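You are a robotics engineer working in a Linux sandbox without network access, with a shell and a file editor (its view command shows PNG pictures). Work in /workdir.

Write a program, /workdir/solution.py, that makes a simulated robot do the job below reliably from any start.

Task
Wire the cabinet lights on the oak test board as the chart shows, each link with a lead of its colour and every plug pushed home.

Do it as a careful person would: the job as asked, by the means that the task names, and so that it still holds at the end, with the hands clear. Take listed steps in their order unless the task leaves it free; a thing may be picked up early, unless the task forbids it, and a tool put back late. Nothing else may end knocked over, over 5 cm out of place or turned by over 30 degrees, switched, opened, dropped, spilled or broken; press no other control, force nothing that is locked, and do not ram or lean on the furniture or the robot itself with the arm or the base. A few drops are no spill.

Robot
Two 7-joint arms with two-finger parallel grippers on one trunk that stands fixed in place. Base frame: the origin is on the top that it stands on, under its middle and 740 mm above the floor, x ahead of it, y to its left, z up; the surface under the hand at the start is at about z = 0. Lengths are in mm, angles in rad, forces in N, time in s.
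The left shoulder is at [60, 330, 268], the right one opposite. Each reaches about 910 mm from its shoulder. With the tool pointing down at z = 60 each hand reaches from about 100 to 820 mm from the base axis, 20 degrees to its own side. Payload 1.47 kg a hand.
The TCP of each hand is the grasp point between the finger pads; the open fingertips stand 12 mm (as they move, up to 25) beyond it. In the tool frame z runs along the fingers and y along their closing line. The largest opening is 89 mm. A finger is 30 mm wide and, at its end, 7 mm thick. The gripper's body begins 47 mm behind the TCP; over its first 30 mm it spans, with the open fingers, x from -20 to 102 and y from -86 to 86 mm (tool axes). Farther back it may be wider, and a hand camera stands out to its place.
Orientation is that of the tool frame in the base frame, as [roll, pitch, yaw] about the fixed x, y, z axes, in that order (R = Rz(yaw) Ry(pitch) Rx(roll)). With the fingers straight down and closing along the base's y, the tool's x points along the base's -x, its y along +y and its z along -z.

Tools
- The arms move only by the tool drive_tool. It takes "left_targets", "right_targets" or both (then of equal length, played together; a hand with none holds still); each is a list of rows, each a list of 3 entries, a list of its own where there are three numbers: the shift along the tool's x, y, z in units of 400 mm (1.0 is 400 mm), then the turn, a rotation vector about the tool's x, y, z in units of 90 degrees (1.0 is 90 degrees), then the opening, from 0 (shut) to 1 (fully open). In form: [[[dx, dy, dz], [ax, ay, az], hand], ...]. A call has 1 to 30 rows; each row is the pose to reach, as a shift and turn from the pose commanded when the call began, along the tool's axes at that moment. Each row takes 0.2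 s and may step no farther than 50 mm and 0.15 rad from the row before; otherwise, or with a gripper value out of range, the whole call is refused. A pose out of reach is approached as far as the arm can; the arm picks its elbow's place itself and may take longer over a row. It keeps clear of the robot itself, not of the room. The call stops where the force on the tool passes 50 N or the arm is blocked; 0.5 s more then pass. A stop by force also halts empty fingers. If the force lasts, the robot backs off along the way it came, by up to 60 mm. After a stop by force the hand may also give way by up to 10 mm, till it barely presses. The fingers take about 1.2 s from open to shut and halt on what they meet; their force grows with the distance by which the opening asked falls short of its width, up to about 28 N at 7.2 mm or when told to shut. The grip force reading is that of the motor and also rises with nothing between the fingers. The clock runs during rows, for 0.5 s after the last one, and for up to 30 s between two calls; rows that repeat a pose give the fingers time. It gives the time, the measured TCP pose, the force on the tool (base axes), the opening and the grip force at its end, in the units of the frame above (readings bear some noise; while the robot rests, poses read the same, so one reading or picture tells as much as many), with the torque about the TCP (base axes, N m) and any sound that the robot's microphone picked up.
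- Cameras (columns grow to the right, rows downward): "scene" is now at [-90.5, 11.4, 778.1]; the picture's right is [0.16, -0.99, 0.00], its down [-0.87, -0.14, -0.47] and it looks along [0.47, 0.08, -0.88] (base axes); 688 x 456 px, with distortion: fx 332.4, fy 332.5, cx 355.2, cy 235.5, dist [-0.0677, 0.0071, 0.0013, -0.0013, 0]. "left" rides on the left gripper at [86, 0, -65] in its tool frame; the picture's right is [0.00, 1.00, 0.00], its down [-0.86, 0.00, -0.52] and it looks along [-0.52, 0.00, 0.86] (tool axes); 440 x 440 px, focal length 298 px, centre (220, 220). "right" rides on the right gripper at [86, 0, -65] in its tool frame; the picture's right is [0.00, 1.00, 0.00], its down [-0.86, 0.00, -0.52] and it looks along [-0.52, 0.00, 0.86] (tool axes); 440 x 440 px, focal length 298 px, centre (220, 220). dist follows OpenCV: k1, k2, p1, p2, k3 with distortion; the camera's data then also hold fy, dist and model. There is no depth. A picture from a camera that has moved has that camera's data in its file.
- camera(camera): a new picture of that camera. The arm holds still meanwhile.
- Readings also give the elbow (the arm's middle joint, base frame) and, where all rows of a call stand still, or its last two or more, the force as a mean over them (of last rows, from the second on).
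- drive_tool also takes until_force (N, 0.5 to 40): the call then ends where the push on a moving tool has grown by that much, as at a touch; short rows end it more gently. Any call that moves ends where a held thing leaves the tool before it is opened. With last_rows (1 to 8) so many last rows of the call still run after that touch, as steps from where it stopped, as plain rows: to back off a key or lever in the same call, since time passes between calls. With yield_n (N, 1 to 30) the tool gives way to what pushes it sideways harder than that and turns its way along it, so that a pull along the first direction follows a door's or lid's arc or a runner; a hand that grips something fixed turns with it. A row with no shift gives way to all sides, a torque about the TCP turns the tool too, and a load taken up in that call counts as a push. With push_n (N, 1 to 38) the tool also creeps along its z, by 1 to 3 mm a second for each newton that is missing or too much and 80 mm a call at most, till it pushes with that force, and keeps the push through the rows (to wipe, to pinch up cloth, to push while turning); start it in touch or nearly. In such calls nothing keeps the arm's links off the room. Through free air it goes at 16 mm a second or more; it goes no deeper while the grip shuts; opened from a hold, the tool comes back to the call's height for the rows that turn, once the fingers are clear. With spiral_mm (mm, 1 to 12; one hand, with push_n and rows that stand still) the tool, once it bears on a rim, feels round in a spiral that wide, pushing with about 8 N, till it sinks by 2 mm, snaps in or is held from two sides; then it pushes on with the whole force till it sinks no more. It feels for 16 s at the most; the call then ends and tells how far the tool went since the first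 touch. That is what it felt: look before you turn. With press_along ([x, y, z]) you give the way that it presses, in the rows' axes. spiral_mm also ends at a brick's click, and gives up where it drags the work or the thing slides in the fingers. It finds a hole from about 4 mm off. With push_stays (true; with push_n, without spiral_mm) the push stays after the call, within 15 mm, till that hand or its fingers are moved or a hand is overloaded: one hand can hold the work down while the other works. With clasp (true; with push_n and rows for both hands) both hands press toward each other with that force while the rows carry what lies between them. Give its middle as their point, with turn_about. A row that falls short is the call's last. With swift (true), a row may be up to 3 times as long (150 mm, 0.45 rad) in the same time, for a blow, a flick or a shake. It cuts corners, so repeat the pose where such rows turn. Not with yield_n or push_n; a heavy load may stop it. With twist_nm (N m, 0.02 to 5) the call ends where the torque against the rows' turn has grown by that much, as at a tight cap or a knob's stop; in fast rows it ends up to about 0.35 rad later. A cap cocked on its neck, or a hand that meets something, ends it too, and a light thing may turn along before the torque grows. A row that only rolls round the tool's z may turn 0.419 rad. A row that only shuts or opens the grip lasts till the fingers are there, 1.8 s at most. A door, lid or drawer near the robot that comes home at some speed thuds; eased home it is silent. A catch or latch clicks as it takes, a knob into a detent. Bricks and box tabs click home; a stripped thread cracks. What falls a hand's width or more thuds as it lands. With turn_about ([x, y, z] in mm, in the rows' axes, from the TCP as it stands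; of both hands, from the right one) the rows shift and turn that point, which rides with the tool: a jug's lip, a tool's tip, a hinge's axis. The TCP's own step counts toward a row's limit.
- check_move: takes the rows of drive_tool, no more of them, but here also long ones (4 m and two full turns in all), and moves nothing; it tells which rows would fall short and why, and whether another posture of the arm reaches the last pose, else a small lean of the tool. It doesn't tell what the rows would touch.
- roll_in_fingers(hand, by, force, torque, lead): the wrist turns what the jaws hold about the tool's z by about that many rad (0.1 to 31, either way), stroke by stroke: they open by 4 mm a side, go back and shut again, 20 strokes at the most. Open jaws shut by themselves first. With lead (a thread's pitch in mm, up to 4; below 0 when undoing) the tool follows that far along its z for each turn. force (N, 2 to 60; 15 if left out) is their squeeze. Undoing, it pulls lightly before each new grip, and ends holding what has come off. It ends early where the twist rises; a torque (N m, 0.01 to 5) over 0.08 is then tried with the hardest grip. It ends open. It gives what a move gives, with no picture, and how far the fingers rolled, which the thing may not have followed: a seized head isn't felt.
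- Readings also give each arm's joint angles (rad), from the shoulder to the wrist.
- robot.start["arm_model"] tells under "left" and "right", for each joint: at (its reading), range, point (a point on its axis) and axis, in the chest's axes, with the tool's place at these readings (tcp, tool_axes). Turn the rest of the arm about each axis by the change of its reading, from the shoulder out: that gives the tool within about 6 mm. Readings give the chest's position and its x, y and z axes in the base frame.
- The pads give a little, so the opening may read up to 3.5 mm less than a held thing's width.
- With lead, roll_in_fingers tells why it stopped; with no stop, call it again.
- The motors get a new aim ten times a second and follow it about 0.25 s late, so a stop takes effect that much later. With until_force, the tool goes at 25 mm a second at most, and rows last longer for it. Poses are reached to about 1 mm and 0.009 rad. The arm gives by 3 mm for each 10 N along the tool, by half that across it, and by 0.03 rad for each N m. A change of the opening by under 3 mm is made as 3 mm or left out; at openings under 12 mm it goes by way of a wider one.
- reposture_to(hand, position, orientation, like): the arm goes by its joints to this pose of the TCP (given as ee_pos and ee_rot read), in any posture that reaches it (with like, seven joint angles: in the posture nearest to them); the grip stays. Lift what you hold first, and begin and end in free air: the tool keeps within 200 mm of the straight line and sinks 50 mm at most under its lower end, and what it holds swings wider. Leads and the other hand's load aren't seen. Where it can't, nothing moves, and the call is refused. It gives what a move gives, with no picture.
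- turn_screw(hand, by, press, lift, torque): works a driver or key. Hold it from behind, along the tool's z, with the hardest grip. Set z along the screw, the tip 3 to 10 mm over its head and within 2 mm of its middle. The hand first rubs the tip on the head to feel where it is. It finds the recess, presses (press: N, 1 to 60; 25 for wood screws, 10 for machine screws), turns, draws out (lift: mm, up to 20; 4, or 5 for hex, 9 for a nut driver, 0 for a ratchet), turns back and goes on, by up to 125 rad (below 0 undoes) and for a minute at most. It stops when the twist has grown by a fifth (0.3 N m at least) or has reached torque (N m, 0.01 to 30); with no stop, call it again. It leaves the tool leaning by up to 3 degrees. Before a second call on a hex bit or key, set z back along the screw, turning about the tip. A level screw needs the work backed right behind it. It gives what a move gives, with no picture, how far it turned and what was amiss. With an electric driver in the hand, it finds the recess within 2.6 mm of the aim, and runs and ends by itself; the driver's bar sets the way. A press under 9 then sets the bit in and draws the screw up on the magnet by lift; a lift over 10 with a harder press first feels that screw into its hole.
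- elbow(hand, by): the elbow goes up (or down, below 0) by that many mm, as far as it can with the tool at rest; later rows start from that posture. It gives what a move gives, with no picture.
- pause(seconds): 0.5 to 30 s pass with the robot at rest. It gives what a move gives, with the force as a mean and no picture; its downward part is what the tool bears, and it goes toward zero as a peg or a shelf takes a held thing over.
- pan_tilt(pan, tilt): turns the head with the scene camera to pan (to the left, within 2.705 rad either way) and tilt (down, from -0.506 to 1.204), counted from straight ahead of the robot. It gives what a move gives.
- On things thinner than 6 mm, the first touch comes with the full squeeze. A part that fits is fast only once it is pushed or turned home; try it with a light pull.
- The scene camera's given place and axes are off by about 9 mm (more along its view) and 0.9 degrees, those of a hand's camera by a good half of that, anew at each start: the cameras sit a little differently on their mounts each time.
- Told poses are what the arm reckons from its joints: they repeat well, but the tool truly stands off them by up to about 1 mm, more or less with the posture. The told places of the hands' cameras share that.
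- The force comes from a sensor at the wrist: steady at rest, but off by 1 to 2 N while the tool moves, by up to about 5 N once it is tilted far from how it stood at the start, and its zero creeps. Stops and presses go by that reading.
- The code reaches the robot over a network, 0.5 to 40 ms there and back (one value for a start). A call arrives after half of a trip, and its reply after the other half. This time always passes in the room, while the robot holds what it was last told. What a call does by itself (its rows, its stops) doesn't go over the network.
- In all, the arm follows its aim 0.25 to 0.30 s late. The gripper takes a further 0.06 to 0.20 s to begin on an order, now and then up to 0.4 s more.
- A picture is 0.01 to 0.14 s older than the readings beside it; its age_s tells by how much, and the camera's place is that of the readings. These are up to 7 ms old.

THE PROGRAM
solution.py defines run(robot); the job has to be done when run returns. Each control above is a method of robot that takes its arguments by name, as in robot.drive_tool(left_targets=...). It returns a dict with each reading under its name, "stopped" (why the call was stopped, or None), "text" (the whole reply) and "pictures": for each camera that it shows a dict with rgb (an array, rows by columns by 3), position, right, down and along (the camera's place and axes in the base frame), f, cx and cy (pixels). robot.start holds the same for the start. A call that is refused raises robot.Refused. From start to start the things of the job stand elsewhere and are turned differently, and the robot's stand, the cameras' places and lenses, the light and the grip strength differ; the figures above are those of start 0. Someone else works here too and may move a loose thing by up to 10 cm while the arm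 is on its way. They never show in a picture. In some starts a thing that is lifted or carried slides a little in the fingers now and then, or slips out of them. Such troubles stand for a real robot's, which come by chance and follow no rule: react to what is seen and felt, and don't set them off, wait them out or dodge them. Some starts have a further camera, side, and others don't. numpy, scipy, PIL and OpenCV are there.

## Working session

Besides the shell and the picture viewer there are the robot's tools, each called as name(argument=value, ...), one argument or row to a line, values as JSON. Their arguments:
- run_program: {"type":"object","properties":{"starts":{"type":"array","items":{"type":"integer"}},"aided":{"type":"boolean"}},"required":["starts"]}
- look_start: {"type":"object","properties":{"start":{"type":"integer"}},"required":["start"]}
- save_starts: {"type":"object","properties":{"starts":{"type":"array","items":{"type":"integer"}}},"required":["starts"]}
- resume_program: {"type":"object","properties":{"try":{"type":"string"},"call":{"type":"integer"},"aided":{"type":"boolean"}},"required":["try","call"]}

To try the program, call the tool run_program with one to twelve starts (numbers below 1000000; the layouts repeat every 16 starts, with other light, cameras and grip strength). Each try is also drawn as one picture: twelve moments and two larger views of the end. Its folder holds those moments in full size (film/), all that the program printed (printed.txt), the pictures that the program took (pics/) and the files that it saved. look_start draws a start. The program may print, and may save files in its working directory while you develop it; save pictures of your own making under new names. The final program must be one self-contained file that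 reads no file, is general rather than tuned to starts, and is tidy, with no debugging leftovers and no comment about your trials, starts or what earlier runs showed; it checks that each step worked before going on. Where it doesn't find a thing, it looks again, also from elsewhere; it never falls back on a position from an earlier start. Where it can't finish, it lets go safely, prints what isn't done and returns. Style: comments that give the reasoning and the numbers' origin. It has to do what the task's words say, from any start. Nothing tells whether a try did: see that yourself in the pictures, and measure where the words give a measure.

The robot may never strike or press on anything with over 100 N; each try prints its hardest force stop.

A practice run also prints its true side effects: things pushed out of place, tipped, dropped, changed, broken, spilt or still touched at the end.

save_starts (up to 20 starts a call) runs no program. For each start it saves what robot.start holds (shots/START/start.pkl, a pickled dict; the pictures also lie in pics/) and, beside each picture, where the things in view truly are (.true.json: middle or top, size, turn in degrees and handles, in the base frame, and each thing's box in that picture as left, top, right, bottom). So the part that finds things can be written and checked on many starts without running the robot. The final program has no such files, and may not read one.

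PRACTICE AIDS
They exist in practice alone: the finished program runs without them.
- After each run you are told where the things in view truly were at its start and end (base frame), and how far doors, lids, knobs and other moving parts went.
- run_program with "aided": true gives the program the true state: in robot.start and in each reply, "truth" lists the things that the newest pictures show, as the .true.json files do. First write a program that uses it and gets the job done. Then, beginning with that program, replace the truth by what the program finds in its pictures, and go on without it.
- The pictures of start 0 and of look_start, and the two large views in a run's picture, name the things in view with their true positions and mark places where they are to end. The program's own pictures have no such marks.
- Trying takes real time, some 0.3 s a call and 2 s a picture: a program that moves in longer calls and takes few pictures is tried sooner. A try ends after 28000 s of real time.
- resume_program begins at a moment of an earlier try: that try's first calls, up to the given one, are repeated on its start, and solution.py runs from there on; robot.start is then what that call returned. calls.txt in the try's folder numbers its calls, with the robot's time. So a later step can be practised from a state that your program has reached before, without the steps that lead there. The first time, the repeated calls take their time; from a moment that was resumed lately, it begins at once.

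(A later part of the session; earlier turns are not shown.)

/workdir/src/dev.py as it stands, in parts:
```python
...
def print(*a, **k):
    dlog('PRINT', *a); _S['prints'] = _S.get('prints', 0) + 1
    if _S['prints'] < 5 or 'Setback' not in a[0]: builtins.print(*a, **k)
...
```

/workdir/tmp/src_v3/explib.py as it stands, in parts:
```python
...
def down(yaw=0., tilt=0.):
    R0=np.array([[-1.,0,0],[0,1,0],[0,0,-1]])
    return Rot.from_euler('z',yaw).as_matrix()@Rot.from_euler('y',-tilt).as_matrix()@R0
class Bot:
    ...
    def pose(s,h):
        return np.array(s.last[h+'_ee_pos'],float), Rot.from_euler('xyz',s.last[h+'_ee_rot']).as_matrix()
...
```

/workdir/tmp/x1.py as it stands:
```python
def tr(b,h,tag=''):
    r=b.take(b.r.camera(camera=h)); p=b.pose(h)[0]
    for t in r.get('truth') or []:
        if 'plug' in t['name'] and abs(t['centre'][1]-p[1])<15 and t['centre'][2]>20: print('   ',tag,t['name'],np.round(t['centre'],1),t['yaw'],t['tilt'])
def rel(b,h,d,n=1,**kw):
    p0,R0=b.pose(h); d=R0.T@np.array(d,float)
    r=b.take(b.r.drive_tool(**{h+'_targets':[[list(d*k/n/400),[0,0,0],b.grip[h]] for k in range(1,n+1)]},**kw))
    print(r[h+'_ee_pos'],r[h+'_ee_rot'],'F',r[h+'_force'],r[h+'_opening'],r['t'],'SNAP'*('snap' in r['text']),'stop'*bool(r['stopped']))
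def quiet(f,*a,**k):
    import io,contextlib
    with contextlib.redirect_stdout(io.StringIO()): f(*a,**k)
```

```bash
cd /workdir && cat src/explib.py tmp/x1.py > solution.py; cat >> solution.py <<'E'
def run(robot):
    b=Bot(robot); h='right'; b.grip[h]=0
    p,R=b.pose(h); R=down(np.pi)
    quiet(b.shut,h,18/89)
    quiet(b.go,h,[438,35.2,54.4],R,step=6); quiet(b.shut,h,0); tr(b,h)
    for f in (6,10,14,18,22):
        try: rel(b,h,[0,0,0],n=10,push_n=f,press_along=[1,0,0],yield_n=1); tr(b,h)
        except robot.Refused as e: print(e); break
    quiet(b.shut,h,18/89); tr(b,h)
E
```

```text
(no output)
```

resume_program(
  try="018_start31",
  call=319,
  aided=true,
)

```text
start 31: the program ran to its end; ended at 452 s after 16 calls; force stops 0; side effects: none; picture: runs/021_start31/film.png
truly, at the start (base frame, mm): yellow lead middle [278.0, 374.0, 3.0]; yellow plug middle [400.0, 356.0, 7.0], turned -112.0 degrees; yellow plug middle [377.0, 300.0, 7.0], turned -112.0 degrees; red lead middle [216.0, 172.0, 4.0]; red plug middle [327.0, 221.0, 7.0], turned -79.0 degrees; red plug middle [338.0, 164.0, 7.0], turned -83.0 degrees; red lead middle [322.0, 146.0, 3.0]; red plug middle [442.0, 160.0, 7.0], turned -98.0 degrees; red plug middle [434.0, 101.0, 7.0], turned -98.0 degrees; black lead middle [305.0, -90.0, 4.0]; black plug middle [399.0, -1.0, 6.0], turned -55.0 degrees; black plug middle [417.0, -60.0, 6.0], turned -59.0 degrees; black lead middle [278.0, -96.0, 5.0]; black plug middle [404.0, -106.0, 7.0], turned -107.0 degrees; black plug middle [377.0, -165.0, 6.0], turned -117.0 degrees; black lead middle [328.0, -370.0, 3.0]
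truly, at the end (base frame, mm): yellow lead middle [374.0, 326.0, 19.0]; yellow plug middle [478.0, 440.0, 36.0], turned -90.0 degrees; yellow plug middle [478.0, 211.0, 36.0], turned -91.0 degrees; red lead middle [330.0, 302.0, 12.0]; red plug middle [476.0, 305.0, 37.0], turned -90.0 degrees; red plug middle [377.0, 190.0, 6.0], turned -125.0 degrees; red lead middle [322.0, 145.0, 3.0]; red plug middle [444.0, 160.0, 7.0], turned -96.0 degrees; red plug middle [434.0, 101.0, 7.0], turned -98.0 degrees; black lead middle [344.0, -29.0, 10.0]; black plug middle [478.0, 35.0, 36.0], turned -90.0 degrees; black plug middle [437.0, -112.0, 6.0], turned -90.0 degrees; black lead middle [290.0, -93.0, 4.0]; black plug middle [398.0, -149.0, 7.0], turned -134.0 degrees; black plug middle [370.0, -184.0, 6.0], turned -122.0 degrees; black lead middle [340.0, -367.0, 11.0]
     black plug [475.  35.  36.] -91.0 89
[437.8, 35.6, 53.3] [3.136, 0.012, 0.005] F [-4.5, 0.2, -0.1] 6.1 440.2  
     black plug [475.  35.  36.] -91.0 91
[439.3, 35.7, 53.9] [3.131, 0.028, 0.005] F [-8.7, 0.1, 0.4] 6.1 442.8 SNAP 
     black plug [477.  35.  36.] -91.0 90
[441.0, 35.5, 54.0] [3.123, 0.054, 0.005] F [-13.0, -1.0, 0.9] 6.1 445.5  
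     black plug [478.  35.  36.] -91.0 91
[442.0, 35.0, 54.3] [3.119, 0.098, 0.009] F [-15.9, 0.5, 1.0] 6.1 448.1  
     black plug [478.  35.  36.] -90.0 91
[443.1, 35.3, 54.4] [3.117, 0.148, 0.003] F [-20.5, -0.8, 2.6] 6.3 450.8  
     black plug [478.  35.  35.] -90.0 92
     black plug [478.  35.  36.] -90.0 91
```

```bash
cd /workdir && ls && ls src tmp | head -100 && wc -l src/*.py && cat build.sh
```

```text
build.sh
pics
runs
shots
solution.py
src
start0
tmp
src:
dev.py
e1.py
e2.py
e3.py
e4.py
e5.py
e6.py
explib.py
p1_base.py
p2_board.py
p3_leads.py
p4_plan.py
p5_arms.py
p6_job.py

tmp:
a.png
all16.py
b.png
boards.pkl
cal1.py
cal2.py
data.py
dev_keep.py
ed.py
el.py
fing.py
g.py
h1.py
h10.py
h11.py
h12.py
h2.py
h3.py
h4.py
h5.py
h6.py
h7.py
h8.py
h9.py
he_left.npy
he_right.npy
lg.sh
lib.py
mk.py
rv.py
sc0.png
sc1.png
sc2.png
sc3.png
solution_dev_v3.py
src_v1
src_v2
src_v3
t2.py
t3.py
t4.py
t5.py
t6.py
t7.py
t8.py
t9.py
th.py
v.py
views.pkl
vw.py
x1.py
   91 src/dev.py
   21 src/e1.py
   25 src/e2.py
   24 src/e3.py
   29 src/e4.py
   17 src/e5.py
   22 src/e6.py
   59 src/explib.py
  216 src/p1_base.py
  120 src/p2_board.py
  290 src/p3_leads.py
  373 src/p4_plan.py
  162 src/p5_arms.py
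  497 src/p6_job.py
 1946 total
#!/bin/sh
# usage: build.sh final | dev [held]
cd /workdir
cat src/p[1-6]_*.py > solution.py
if [ "$1" = dev ]; then echo "DEV_HELD = ${2:-0}" >> solution.py; cat src/dev.py >> solution.py; fi
python3 -c "import ast;ast.parse(open('solution.py').read())" && wc -l solution.py
```

```bash
cd /workdir && cat src/p1_base.py src/p2_board.py
```

```text
import contextlib
import itertools

import cv2
import numpy as np
from scipy.ndimage import gaussian_filter1d, map_coordinates, maximum_filter
from scipy.optimize import least_squares, minimize
from scipy.spatial.transform import Rotation

# ---------------------------------------------------------------------------
# The job and the things (lengths in mm, angles in rad, forces in N)
# ---------------------------------------------------------------------------

# The chart's rows: socket, colour of the lead, socket.
CHART = (
    ("SENSOR OUT", "yellow", "DIMMER SENSOR"),
    ("DRIVER OUT", "red", "DIMMER IN"),
    ("DIMMER OUT", "red", "SPLITTER IN"),
    ("SPLITTER 1", "black", "HOB IN"),
    ("SPLITTER 2", "black", "SINK IN"),
    ("SPLITTER 3", "black", "WINDOW IN"),
)
COLOURS = ("yellow", "red", "black")

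# The board's own frame: u leads from the modules' common front into them, v
# along the board to the left. These sizes were triangulated in close pictures.
SOCKET_V = {
    "SENSOR OUT": 404.0, "DRIVER OUT": 269.0, "DIMMER SENSOR": 175.0,
    "DIMMER IN": 129.0, "DIMMER OUT": 83.0, "HOB IN": 0.0, "SPLITTER IN": -85.0,
    "SPLITTER 1": -129.0, "SPLITTER 2": -173.0, "SPLITTER 3": -217.0,
    "WINDOW IN": -304.0, "SINK IN": -405.0,
}
SOCKET_COLOUR = {name: colour for a, colour, b in CHART for name in (a, b)}
SOCKET_Z = 36.0
DIMMER_V, SPLITTER_V, BOARD_V = (60.0, 198.0), (-242.0, -62.0), (-455.0, 448.0)
BOARD_TOP, MODULE_TOP, MODULE_DEPTH = 18.0, 58.0, 64.0
BOARD_LIP = 4.0                   # the oak stands out so far before the modules

# A plug: tapered sleeve, round body, pin. Its place is the middle of its body.
BODY_RADIUS = 6.5
BODY_HALF = 14.0
SLEEVE_END = 24.0                 # the cord begins so far behind the middle
PIN_LENGTH = {"yellow": 14.0, "red": 10.0, "black": 14.0}
PIN_RADIUS = {"yellow": 1.75, "red": 2.75, "black": 1.75}
CORD_RADIUS = 2.0
CORD_LENGTH = 390.0               # from sleeve to sleeve


# ---------------------------------------------------------------------------
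# Small geometry
# ---------------------------------------------------------------------------

def heading(yaw):
    """Level unit vectors along a yaw and to the left of it."""
    c, s = np.cos(yaw), np.sin(yaw)
    return np.array([c, s]), np.array([-s, c])


def wrap(angle):
    return (angle + np.pi) % (2 * np.pi) - np.pi


def at_height(xy, z):
    xy = np.asarray(xy, float)
    return np.concatenate([xy, np.broadcast_to(z, xy.shape[:-1])[..., None]], -1)


def tool_axes(yaw=0.0, tilt=0.0):
    """Fingers down and the camera towards the yaw; a tilt swings the fingertips that way too."""
    return Rotation.from_euler("ZYX", [yaw, -tilt, np.pi]).as_matrix()


def fingertip(opening):
    """How far the fingertips stand beyond the TCP: they swing on 55 mm links."""
    return np.sqrt(55.0 ** 2 - (opening / 2 - 9.0) ** 2) - 30.0


def distance_to_course(points, course):
    """How far each point is from a line of straight pieces."""
    start, run = course[:-1], np.diff(course, axis=0)
    offset = np.asarray(points)[..., None, :] - start
    share = np.clip((offset * run).sum(-1) / np.maximum((run ** 2).sum(-1), 1e-6), 0, 1)
    return np.linalg.norm(offset - share[..., None] * run, axis=-1).min(-1)


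def sample(image, uv):
    """Bilinear look-up at (column, row) positions; 0 outside the image."""
    return map_coordinates(image, [uv[..., 1], uv[..., 0]], order=1)


# ---------------------------------------------------------------------------
# The hand cameras
# ---------------------------------------------------------------------------

# The nominal mount in the tool frame, from the robot's description.
MOUNT_PLACE = np.array([86.0, 0.0, -65.0])
MOUNT_AXES = (Rotation.from_euler("y", -0.5435).as_matrix()
              @ np.array([[0.0, -1, 0], [1, 0, 0], [0, 0, 1]]))

# Straight stretches of a finger's outline: from, to, outward, number of points.
# In tool axes, y counted from the pad's face and z from the fingertip.
FINGER_EDGES = (
    ((16.1, 3.0, -1.7), (16.1, 6.0, -1.7), (0, 0, 1), 4),
    ((16.1, 7.0, -4.5), (16.1, 7.0, -16.5), (0, 1, 0), 8),
    ((9.5, 0.2, -0.45), (-10.5, 0.2, -0.45), (0, -1, 0), 10),
    ((-14.5, 0.2, -7.5), (-14.5, 0.2, -35.5), (0, -1, 0), 12),
)
# Boxes that hold a finger and its links, in the same measure: x, y, z ranges.
FINGER_BOXES = (
    ((-17, 17), (-1, 8), (-45, 1)),
    ((-16, 16), (0, 14), (-50, -17)),
    ((-18, 18), (3, 26), (-75, -38)),
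    ((-18, 18), (10, 60), (-75, -52)),
)


def on_finger(points, opening, side):
    return (points + [0, opening / 2, fingertip(opening)]) * [1, side, 1]


class View:
    """A picture with its camera's place and axes in some frame."""

    def __init__(self, rgb, place, axes, lens):
        self.rgb = np.asarray(rgb, np.float32)
        self.place, self.axes, self.lens = place, axes, lens
        self.free = np.ones(self.rgb.shape[:2], np.float32)   # 0 on the fingers

    def project(self, points):
        f, cx, cy = self.lens
        q = (np.asarray(points, float) - self.place) @ self.axes
        return q[..., :2] / np.maximum(q[..., 2:], 1.0) * f + [cx - 0.5, cy - 0.5]

    def look_up(self, points):
        """Colours at a grid of points, and whether each is in free view."""
        uv = self.project(points).astype(np.float32)
        rgb = cv2.remap(self.rgb, uv, None, cv2.INTER_LINEAR, borderMode=cv2.BORDER_REPLICATE)
        return rgb, cv2.remap(self.free, uv, None, cv2.INTER_LINEAR) > 0.99

    def at_level(self, points, z):
        """Where the lines of sight through these points meet the height z."""
        way = np.asarray(points, float) - self.place
        return (self.place + way * (z - self.place[2]) / way[..., 2:])[..., :2]


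def mount_pose(error):
    """The camera in the tool frame, given its shift and turn off the nominal."""
    return MOUNT_PLACE + error[:3], MOUNT_AXES @ Rotation.from_rotvec(error[3:6]).as_matrix()


def finger_outline(opening, error, lens):
    """Pixels along both fingers' outlines, with their outward normals."""
    points, ahead, outside = [], [], []
    for side, (a, b, out, count) in itertools.product((1, -1), FINGER_EDGES):
        line = np.linspace(a, b, count)
        points.append(on_finger(line, opening, side))
        ahead.append(on_finger(line + 0.01 * np.subtract(b, a), opening, side))
        outside.append(on_finger(line + 0.1 * np.array(out), opening, side))
    view = View(np.zeros((1, 1, 3)), *mount_pose(error), lens)
    p, q, o = (view.project(np.vstack(v)) for v in (points, ahead, outside))
    normal = (q - p)[:, ::-1] * [1, -1]
    normal *= np.sign(((o - p) * normal).sum(1))[:, None]
    return p, normal / np.linalg.norm(normal, axis=1)[:, None]


def fit_mount(shots, lens):
    """Find how a hand camera really sits, from its black fingers' outlines.

    shots holds (rgb, opening) pairs. Gives the mount's error (shift, turn, and
    by how many pixels blur eats into the fingers) and the share of the outline
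    that agrees with it.
    """
    shots = [(np.asarray(rgb, np.float32).max(2), opening) for rgb, opening in shots]

    # A shift of up to 20 mm first, by the brightness step across the outline.
    steps = np.arange(-20.0, 20.1)
    shifts = np.array(list(itertools.product(steps, steps, steps[::4]))) @ MOUNT_AXES.T
    contrast = np.zeros(len(shifts))
    for grey, opening in shots:
        soft = cv2.GaussianBlur(np.minimum(grey, 90), (0, 0), 1.5)
        points = np.vstack([on_finger(np.linspace(a, b, n // 2), opening, side)
                            for side in (1, -1) for a, b, _, n in FINGER_EDGES])
        normal = finger_outline(opening, np.zeros(6), lens)[1][::2]
        uv = View(grey, MOUNT_PLACE, MOUNT_AXES, lens).project(points - shifts[:, None])
        contrast += (sample(soft, uv + 3 * normal) - sample(soft, uv - 3 * normal)).sum(1)
    error = np.r_[shifts[contrast.argmax()], np.zeros(4)]

    def misfit(e, seen):
        off = []
        for (_, opening), (edge, sharp) in zip(shots, seen):
            p, normal = finger_outline(opening, e, lens)
            off.append((((edge - p) * normal).sum(1) + e[6])[sharp])
        return np.concatenate(off + [e[:3] / 10, e[3:6] / 0.01, e[6:]])

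    for reach in (6, 3, 2):
        across = np.arange(-reach - 4, reach + 4.1, 0.25)
        seen = []
        for grey, opening in shots:
            p, normal = finger_outline(opening, error, lens)
            profile = sample(grey, p[:, None] + normal[:, None] * across[:, None])
            rise = gaussian_filter1d(profile, 4, axis=1, order=1)
            rise = (rise * (np.roll(profile, 12, 1) < 70))[:, 16:-16]
            seen.append((p + normal * across[16:-16][rise.argmax(1), None], rise.max(1) > 1.5))
        error = least_squares(misfit, error, args=(seen,), loss="soft_l1", f_scale=0.4).x
    agreeing = (np.abs(misfit(error, seen)[:-7]) < 1.0).sum()
    return error, agreeing / sum(len(edge) for edge, _ in seen)


def finger_mask(opening, error, lens, shape):
    """1 where the picture is free of the hand's own fingers."""
    free = np.ones(shape, np.float32)
    view = View(np.zeros((1, 1, 3)), *mount_pose(error), lens)
    for side, box in itertools.product((1, -1), FINGER_BOXES):
        corners = on_finger(np.array(list(itertools.product(*box)), float), opening, side)
        cv2.fillConvexPoly(free, cv2.convexHull(view.project(corners).round().astype(np.int32)), 0)
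    return cv2.erode(free, np.ones((3, 3)))


# ---------------------------------------------------------------------------
# Finding the board and its sockets
# ---------------------------------------------------------------------------

class Board:
    """The board's place: the origin of its frame in the base frame, and its yaw."""

    def __init__(self, origin, yaw):
        self.origin, self.yaw = np.asarray(origin, float), float(yaw)
        self.into, self.along = heading(self.yaw)

    def point(self, u, v):
        return self.origin + np.multiply.outer(u, self.into) + np.multiply.outer(v, self.along)

    def uv(self, xy):
        offset = np.asarray(xy)[..., :2] - self.origin
        return offset @ self.into, offset @ self.along

    def socket(self, name):
        return self.point(0.0, SOCKET_V[name])

    def covers(self, xy, margin=0.0):
        """Whether points lie on the board or behind it."""
        u, v = self.uv(xy)
        return (u > -BOARD_LIP - margin) & (v > BOARD_V[0] - margin) & (v < BOARD_V[1] + margin)


def find_board(views):
    """Place the board by its blue dimmer and green splitter; None if not seen.

    The chart shows the same colours, but never as two such blocks in a row
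    with bare oak before them.
    """
    probes = []
    for view in views:
        r, g, b = np.moveaxis(cv2.GaussianBlur(view.rgb, (0, 0), 1.5), 2, 0)
        light = r + g + b + 30
        blue = np.clip((b - r) / light / 0.12, 0, 1) * (b > g)
        green = np.clip((g - np.maximum(r, b)) / light / 0.08, 0, 1)
        for tint, (v0, v1) in ((blue, DIMMER_V), (green, SPLITTER_V)):
            run = np.linspace(v0 + 5, v1 - 5, 10)
            inside = ([(u, v, MODULE_TOP) for u in (6, 25, MODULE_DEPTH - 5) for v in run]
                      + [(0, v, BOARD_TOP + 8) for v in run])
            outside = ([(u, v, z) for u, z in ((-BOARD_LIP, 8), (-25, 0)) for v in run]
                       + [(u, v, MODULE_TOP) for u in (5, 20, 35, 50) for v in (v0 - 9, v1 + 9)]
                       + [(0, v, z) for z in (28, 38, 48) for v in (v0 - 6, v1 + 6)])
            probes.append((view, tint * view.free, np.array(inside), np.array(outside)))

    def fit(origins, yaw):
        """The share of the two blocks that is seen in its colour, 0 to 1."""
        into, along = heading(yaw)
        shares = []
        for view, tint, *groups in probes:
            within, around = (
                sample(tint, view.project(at_height(
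                    origins[:, None] + g[:, :1] * into + g[:, 1:2] * along, g[:, 2]))).mean(1)
                for g in groups)
            shares.append(within - around)
        return np.reshape(shares, (len(views), 2, -1)).max(0).mean(0)

    origins = np.array(list(itertools.product(np.arange(380.0, 660, 9), np.arange(-260.0, 260, 9))))
    tries = [(fit(origins, yaw), yaw) for yaw in np.arange(-0.3, 0.31, 0.05)]
    shares, yaw = max(tries, key=lambda t: t[0].max())
    first = np.r_[origins[shares.argmax()], yaw * 200]
    best = minimize(lambda p: -fit(p[None, :2], p[2] / 200)[0], first, method="Nelder-Mead",
                    options={"initial_simplex": first + np.vstack([np.zeros(3), 5 * np.eye(3)])})
    return Board(best.x[:2], best.x[2] / 200) if -best.fun > 0.5 else None


def find_socket(view, board, name, reach):
    """Places on the table's plan where a socket may be, within reach of the board's; best first.

    It shows as a black hole with something lighter all round it: its metal rim.
    """
    step, hole = 0.25, PIN_RADIUS[SOCKET_COLOUR[name]]
    half = int((reach + 5) / step)
    dz, dv = np.mgrid[-half:half + 1, -half:half + 1] * step
    face = at_height(board.point(0 * dv, SOCKET_V[name] + dv), SOCKET_Z + dz)
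    rgb, free = view.look_up(face)
    grey = np.sqrt(rgb.mean(2) + 4)
    ky, kx = np.mgrid[-18:19, -18:19] * step
    radius, sector = np.hypot(kx, ky), np.floor(np.arctan2(ky, kx) / (np.pi / 3)) % 6

    def mean_over(mask):
        return cv2.filter2D(grey, -1, (mask / mask.sum()).astype(np.float32))

    rim = np.array([mean_over((np.abs(radius - hole - 0.8) < 0.4) & (sector == k)) for k in range(6)])
    score = (rim.min(0) + rim.mean(0)) / 2 - mean_over(radius < hole - 0.3)
    usable = (np.hypot(dv, dz) <= reach) & (cv2.erode(free.astype(np.uint8), np.ones((37, 37))) > 0)
    peaks = np.argwhere(usable & (score > 0.35) & (score == maximum_filter(score, 21)))
    places = []
    for peak in sorted(map(tuple, peaks), key=lambda peak: -score[peak])[:3]:
        weight = np.maximum(score - 0.7 * score[peak], 0) * (np.hypot(dv - dv[peak], dz - dz[peak]) < 2.5)
        places.append(view.at_level(np.average(face.reshape(-1, 3), 0, weight.ravel()), SOCKET_Z))
    return places


def fit_board(views, board, reach, tolerance):
    """Place the board by the sockets in some near views; None if too few agree.

    A letter can pass for a socket, so the place is taken from the two
    sightings that most others agree with, and then fitted to all of those.
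    """
    sightings = [(v, *place) for view in views for name, v in SOCKET_V.items()
                 if abs(v - board.uv(view.place)[1]) < 95
                 for place in find_socket(view, board, name, reach)]
    v, seen = np.reshape(sightings, (-1, 3))[:, 0], np.reshape(sightings, (-1, 3))[:, 1:]

    def fit(chosen):
        (along, origin) = np.polyfit(v[chosen], seen[chosen], 1)
        fitted = Board(origin, np.arctan2(-along[0], along[1]))
        fitted.origin += (seen - fitted.point(0 * v, v))[chosen].mean(0)
        return fitted

    agreeing = max((np.hypot(*(fit([a, b]).point(0 * v, v) - seen).T) < tolerance
                    for a, b in itertools.permutations(range(len(v)), 2) if v[a] - v[b] > 150),
                   key=np.sum, default=np.zeros(0))
    return fit(agreeing) if agreeing.sum() >= 1.5 * len(views) and np.ptp(v[agreeing]) > 250 else None
```

```bash
cd /workdir && cat src/p3_leads.py
```

```text
# ---------------------------------------------------------------------------
# Finding plugs and cords
# ---------------------------------------------------------------------------

def paint(view, board):
    """Give a view its tints: how much of each lead's colour every pixel holds.

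    Each pixel is set against the bare wood around it, which takes out the
    light and the camera's cast. Against wood, red plastic keeps its red but
    loses 0.65 of its green, and yellow has 0.6 less blue than green. Black
    keeps a fifth of the light, or in its gleams at least loses the wood's
    warmth; shadows keep more than half of both.
    """
    height, width = view.free.shape
    f, cx, cy = view.lens
    rows, columns = np.mgrid[:height, :width] + 0.5
    rays = np.stack([(columns - cx) / f, (rows - cy) / f, np.ones_like(rows)], -1) @ view.axes.T
    rays[..., 2] = np.minimum(rays[..., 2], -0.05)
    on_table = (view.free > 0) & ~board.covers(view.at_level(view.place + rays, 0.0), 3.0)
    if on_table.sum() < 500:
        on_table = view.free > 0
    wood = np.where(on_table[..., None], view.rgb, np.median(view.rgb[on_table], 0))
    wood = cv2.resize(wood, None, fx=0.25, fy=0.25, interpolation=cv2.INTER_AREA).astype(np.uint8)
    window = int(80.0 * f / view.place[2] / 4) | 1       # 80 mm: six plugs wide
    wood = cv2.resize(cv2.medianBlur(wood, window), (width, height)).astype(np.float32)
    rgb = cv2.GaussianBlur(view.rgb, (0, 0), 0.6)
    r, g, b = np.moveaxis(rgb / (wood + 1), 2, 0)
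    warmth = (rgb[..., 0] - rgb[..., 2]) / np.maximum(wood[..., 0] - wood[..., 2], 25)
    red, yellow = (r - g - 0.05) / 0.55, (g - b - 0.05) / 0.45
    light, coloured = np.maximum(r, g), 2 * np.maximum(red, 0) + 2 * np.maximum(yellow, 0)
    black = np.maximum((0.6 - light) / 0.34, np.minimum((0.47 - warmth) / 0.26, (0.9 - r) / 0.2))
    # Blur pales a thin black cord, but it still takes half the light off its sides; stains take a quarter.
    thin = (0.75 - light / cv2.morphologyEx(np.clip(light, 0.01, 1), cv2.MORPH_CLOSE, np.ones((9, 9)))) / 0.35

    def tints(gain, dark):
        return {name: np.clip(tint, 0, 1) * view.free
                for name, tint in zip(COLOURS, (gain * yellow, gain * red, np.minimum(dark, 1) - coloured))}

    view.plug_tints, view.tints = tints(1.0, black), tints(1.4, np.maximum(black, thin))
    view.board = board
    return view


def patch(along, across):
    """Points in a plug's own frame, mirrored about its axis."""
    return np.array([(s, side * t) for s in along for t in across for side in (1, -1)], float)


# Where a plug seen from above shows its colour and where it doesn't, with weights.
PLUG_PATTERN = (
    (patch(np.arange(-12, 13, 3), (1.5, 4.0, 5.5)), 1.0),     # body
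    (patch(np.arange(-31, -15, 3), (0.7,)), 0.35),            # sleeve and cord
    (patch(np.arange(-12, 13, 3), (8.5, 10.5)), -0.5),        # beside the body
    (patch(np.arange(-28, -17, 3), (5.5, 7.0)), -0.2),        # beside the sleeve
    (patch((16.5, 18.5, 21), (4.0, 6.0)), -0.3),              # beside the pin
    (patch(np.arange(23, 39, 3), (0.7,)), -0.35),             # the pin's tip and beyond
)
PATTERN_POINTS = np.vstack([points for points, _ in PLUG_PATTERN])
PATTERN_WEIGHTS = np.concatenate([np.full(len(p), w / len(p)) for p, w in PLUG_PATTERN])
PATTERN_BODY = len(PLUG_PATTERN[0][0])


class Plug:
    """A plug lying on the table: its colour, middle and the yaw of its pin."""

    def __init__(self, colour, xy, yaw, score=0.0):
        self.colour, self.xy, self.yaw, self.score = colour, np.asarray(xy, float), wrap(yaw), score

    def point(self, along, across=0.0):
        ahead, left = heading(self.yaw)
        return self.xy + np.multiply.outer(along, ahead) + np.multiply.outer(across, left)


def plug_scores(view, colour, poses):
    """How well a plug at each (x, y, yaw) suits the picture: 1.35 at best."""
    c, s = np.cos(poses[:, 2:]), np.sin(poses[:, 2:])
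    along, across = PATTERN_POINTS.T
    xy = np.stack([poses[:, :1] + c * along - s * across, poses[:, 1:2] + s * along + c * across], -1)
    tint = sample(view.plug_tints[colour], view.project(at_height(xy, BODY_RADIUS))) * ~view.board.covers(xy, 5.0)
    # A gap in the body tells more against a plug than a cord beside it does.
    gap = 1 - tint[:, :PATTERN_BODY].mean(1)
    return tint @ PATTERN_WEIGHTS - gap


def fit_plug(view, colour, xy, yaws):
    """The plug that suits the picture best within some 8 mm of a place."""
    steps = np.arange(-6.0, 6.1, 3)
    poses = np.array(list(itertools.product(xy[0] + steps, xy[1] + steps, yaws)))
    for shift, turn in ((1.5, 0.08), (0.7, 0.04), (0.3, 0.015), (0, 0)):
        scores = plug_scores(view, colour, poses)
        best = poses[scores.argmax()]
        poses = best + np.array(list(itertools.product((-2, -1, 0, 1, 2), repeat=3))) * [shift, shift, turn]
    return Plug(colour, best[:2], best[2], scores.max())


def right_way_round(view, plug):
    """A crowded plug looks much the same from both ends, but only one has a cord behind it."""
    turned = fit_plug(view, plug.colour, plug.xy, plug.yaw + np.pi + np.linspace(-0.3, 0.3, 3))
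    return max((plug, turned), key=lambda p: p.score - Trace([view], p, BODY_RADIUS, 60.0).steps[-1][:, 3].min() / 12)


def find_plugs(view, board, colour, plugged):
    """All loose plugs of a colour that a picture shows whole, given the sockets that are filled."""
    x, y = np.meshgrid(np.arange(60.0, 640, 1.5), np.arange(-640.0, 640, 1.5), indexing="ij")
    grid = np.stack([x, y], -1)
    tint = sample(view.plug_tints[colour], view.project(at_height(grid, BODY_RADIUS)))
    # Only a plug's body fills a disc 10 mm wide; a cord fills half of it.
    disc = cv2.getStructuringElement(cv2.MORPH_ELLIPSE, (7, 7)).astype(np.float32)
    filled = cv2.GaussianBlur(cv2.filter2D(tint, -1, disc / disc.sum()), (0, 0), 2.5)
    peaks = (filled > 0.55) & (filled == maximum_filter(filled, 7)) & ~board.covers(grid, 4.0)
    yaws = np.arange(-np.pi, np.pi, np.pi / 12)
    plugs = [fit_plug(view, colour, xy, yaws) for xy in grid[peaks]]
    # Two plugs that touch make a single peak.
    beside = [plug.point(0.0, side * 2.3 * BODY_RADIUS) for plug in plugs for side in (1, -1)]
    plugs += [fit_plug(view, colour, xy, yaws) for xy in beside
              if filled.flat[np.abs(grid - xy).sum(-1).argmin()] > 0.55 and not board.covers(xy, 4.0)]
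    plugs = [right_way_round(view, plug) if 0.3 < plug.score < 1.0 else plug for plug in plugs]
    outline = np.array([-30.0, -14, -14, 14, 14, 26]), np.array([0.0, 9, -9, 9, -9, 0])

    def in_socket(plug):
        """Seen from over the board, a plug that is in seems to lie on the table before it."""
        u, v = board.uv(view.at_level(at_height(plug.xy, BODY_RADIUS), SOCKET_Z))
        return u > -2 * BODY_HALF and any(SOCKET_COLOUR[name] == colour and abs(v - SOCKET_V[name]) < 9
                                          for name in plugged)

    return [plug for plug in plugs if plug.score > 0.3 and not in_socket(plug)
            and sample(view.free, view.project(at_height(plug.point(*outline), BODY_RADIUS))).min() > 0.9]


def distinct(plugs):
    """The best of each group of sightings that overlap, best first."""
    kept = []
    for plug in sorted(plugs, key=lambda p: -p.score):
        spine = plug.point(np.array([-10.0, 0, 10]))
        if all(np.linalg.norm(spine[:, None] - other.point(np.array([-10.0, 0, 10])), axis=2).min() > 8
               for other in kept):
            kept.append(plug)
    return kept


def tints_at(views, points):
    """Every colour's tint at some points, each from the nearest view that shows it.

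    The last entry is 1 where no view does.
    """
    found = np.zeros((len(COLOURS),) + points.shape[:-1])
    nearest = np.full(points.shape[:-1], np.inf)
    for view in views:
        uv = view.project(points)
        distance = np.linalg.norm(points - view.place, axis=-1)
        better = (sample(view.free, uv) > 0.99) & (distance < nearest)
        nearest[better] = distance[better]
        found[:, better] = [sample(view.tints[colour], uv[better]) for colour in COLOURS]
    return dict(zip(COLOURS + ("unseen",), [*found, np.isinf(nearest) * 1.0]))


def socket_filled(views, board, name):
    """Whether a plug's body stands out of a socket; None if that isn't in view."""
    u, v = np.meshgrid(np.arange(-27.0, -11, 3), np.arange(-4.0, 4.1, 2))
    tints = tints_at(views, at_height(board.point(u, SOCKET_V[name] + v), SOCKET_Z))
    return None if tints["unseen"].mean() > 0.2 else bool(tints[SOCKET_COLOUR[name]].mean() > 0.5)


class Trace:
    """The likeliest ways that a cord takes from a plug, to beyond its middle.

    A beam search: every step costs for the colour it lacks and for its bend,
    so that a way keeps straight on where cords cross.
    """
    STEP, BEAM = 4.0, 250
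    TURNS = np.array([-0.45, -0.3, -0.18, -0.08, 0, 0.08, 0.18, 0.3, 0.45])

    def __init__(self, views, plug, z, length=CORD_LENGTH / 2 + 40):
        ways = np.array([[*plug.point(-SLEEVE_END, t), plug.yaw + np.pi + a, 0.0, 0]
                         for t in (-3, -1.5, 0, 1.5, 3) for a in (-0.1, 0, 0.1)])
        self.steps = [ways]                  # rows of x, y, heading, cost, parent
        for step in range(1, int(length / self.STEP)):
            parent = np.repeat(np.arange(len(ways)), len(self.TURNS))
            turn = np.tile(self.TURNS, len(ways))
            way = ways[parent, 2] + turn
            xy = ways[parent, :2] + self.STEP * heading(way)[0].T
            tints = tints_at(views, at_height(xy, sag(z, step * self.STEP)))
            hidden = np.max([t for name, t in tints.items() if name != plug.colour], 0)
            seen = np.maximum(np.minimum(tints[plug.colour] * 1.9, 1), 0.7 * hidden)
            seen *= ~views[0].board.covers(xy, 3.0)
            cost = ways[parent, 3] + 1 - seen + 6 * turn ** 2
            order = np.argsort(cost + 6 * (1 - seen))     # ways that are on a cord now stay in the running
            cells = np.round(np.c_[xy / 2.0, wrap(way) / 0.2]) @ [1e6, 1e3, 1]
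            keep = order[np.sort(np.unique(cells[order], return_index=True)[1])[:self.BEAM]]
            ways = np.c_[xy, way, cost, parent][keep]
            self.steps.append(ways)

    def path(self, step, index):
        points = []
        for ways in self.steps[step::-1]:
            points.append(ways[index, :2])
            index = int(ways[index, 4])
        return np.array(points[::-1])

    def join(self, other):
        """The cost and the course of the best cord from this plug to another."""
        half = int(CORD_LENGTH / 2 / self.STEP)
        mine, best = self.steps[half], (np.inf,)
        for step in range(half - 8, len(other.steps)):
            theirs = other.steps[step]
            gap = np.linalg.norm(mine[:, None, :2] - theirs[:, :2], axis=2)
            kink = wrap(mine[:, None, 2] - theirs[:, 2] - np.pi)
            cost = (mine[:, None, 3] + theirs[:, 3] + gap / 2 + 6 * kink ** 2
                    + ((step - half) * self.STEP / 15) ** 2)
            best = min(best, (cost.min(), step, *np.unravel_index(cost.argmin(), cost.shape)))
        cost, step, i, j = best
        return cost, np.vstack([self.path(half, i), other.path(step, j)[::-1]])


def sag(z, run):
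    """A cord's height so far behind a plug at height z: it is down within 90 mm."""
    return CORD_RADIUS + (z - CORD_RADIUS) * (1 + np.cos(np.pi * np.minimum(run / 90.0, 1))) / 2


def cord_profile(views, end):
    """A lead from one plug's front to the other's, as (x, y, z) every 4 mm.

    The cord's height is where near views from several sides agree on it, kept
    smooth along the cord by dynamic programming. It is good to about 1 mm.
    """
    course = gaussian_filter1d(end.cord, 1.5, axis=0, mode="nearest")
    run = np.gradient(course, axis=0)
    normal = run[:, ::-1] * [1, -1] / np.maximum(np.linalg.norm(run, axis=1, keepdims=True), 0.1)
    offsets, heights = np.arange(-6.0, 6.1, 0.5), np.arange(-3.0, 16.1, 0.5)
    places = course[:, None] + offsets[:, None] * normal[:, None]
    points = at_height(np.repeat(places[:, :, None], len(heights), 2), heights)
    votes = np.zeros(points.shape[:-1])
    for view in views:
        uv = view.project(points)
        ridge = cv2.GaussianBlur(view.plug_tints[end.colour], (0, 0), 0.6 * CORD_RADIUS * view.lens[0] / view.place[2])
        votes += sample(ridge, uv) * (sample(view.free, uv).min((1, 2), keepdims=True) > 0.99) / len(views)
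    best, trail = votes[0], []
    for vote in votes[1:]:
        aside = best - 0.06 * np.subtract.outer(offsets, offsets)[:, :, None] ** 2
        upward = aside.max(1)[:, None] - 0.09 * np.subtract.outer(heights, heights) ** 2
        trail.append((aside.argmax(1), upward.argmax(2)))
        best = upward.max(2) + vote
    i, j = np.unravel_index(best.argmax(), best.shape)
    cord = [points[-1, i, j]]
    for k in range(len(trail) - 1, -1, -1):
        j = trail[k][1][i, j]
        i = trail[k][0][i, j]
        cord.append(points[k, i, j])
    first, last = (at_height(e.plug.point(np.arange(BODY_HALF, -SLEEVE_END, -Trace.STEP)), BODY_RADIUS)
                   for e in (end, end.other))
    return np.vstack([first, cord[::-1], last[::-1]])


def side_of(points, course):
    """Each point's distance from a course, positive on its left, and the nearest place on it."""
    offset = np.asarray(points)[..., None, :] - course
    nearest = np.linalg.norm(offset, axis=-1).argmin(-1)
    run, offset = np.gradient(course, axis=0)[nearest], points - course[nearest]
    left = run[..., 0] * offset[..., 1] - run[..., 1] * offset[..., 0]
    return np.sign(left) * distance_to_course(points, course), nearest


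def crossings(a, b):
    """Where two leads' profiles cross: the index on each, and whether a is on top.

    Where they touch, pictures show one cord, so the heights are compared just
    before and after. If a leaves on the side that it came from, but the two
    have changed places in height, they are twisted round each other.
    """
    side = side_of(a[:, :2], b[:, :2])[0]
    touching = np.flatnonzero(np.abs(side) < 2 * CORD_RADIUS + 1.5)
    found = []
    for zone in np.split(touching, np.flatnonzero(np.diff(touching) > 2) + 1):
        if len(zone) == 0 or zone[0] == 0 or zone[-1] == len(a) - 1:
            continue
        i = zone[0] - 1, zone[-1] + 1
        j = np.flatnonzero(distance_to_course(b[:, :2], a[i[0]:i[1] + 1, :2]) < 2 * CORD_RADIUS + 1.5)
        j = max(j[0] - 1, 0), min(j[-1] + 1, len(b) - 1)
        a_z, b_z = ([lead[max(k[0] - 3, 0):k[0] + 2, 2].mean(), lead[k[1] - 1:k[1] + 4, 2].mean()]
                    for lead, k in ((a, i), (b, j)))
        if (a[i[1]] - a[i[0]]) @ (b[j[1]] - b[j[0]]) < 0:
            j, b_z = j[::-1], b_z[::-1]
        higher = np.subtract(a_z, b_z)
        if side[i[0]] * side[i[1]] < 0:
            found.append((np.mean(i), np.mean(j), higher.sum() > 0))
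        elif higher.min() < -1.0 and higher.max() > 1.0:
            found += zip(i, j, higher > 0)
    return found
```

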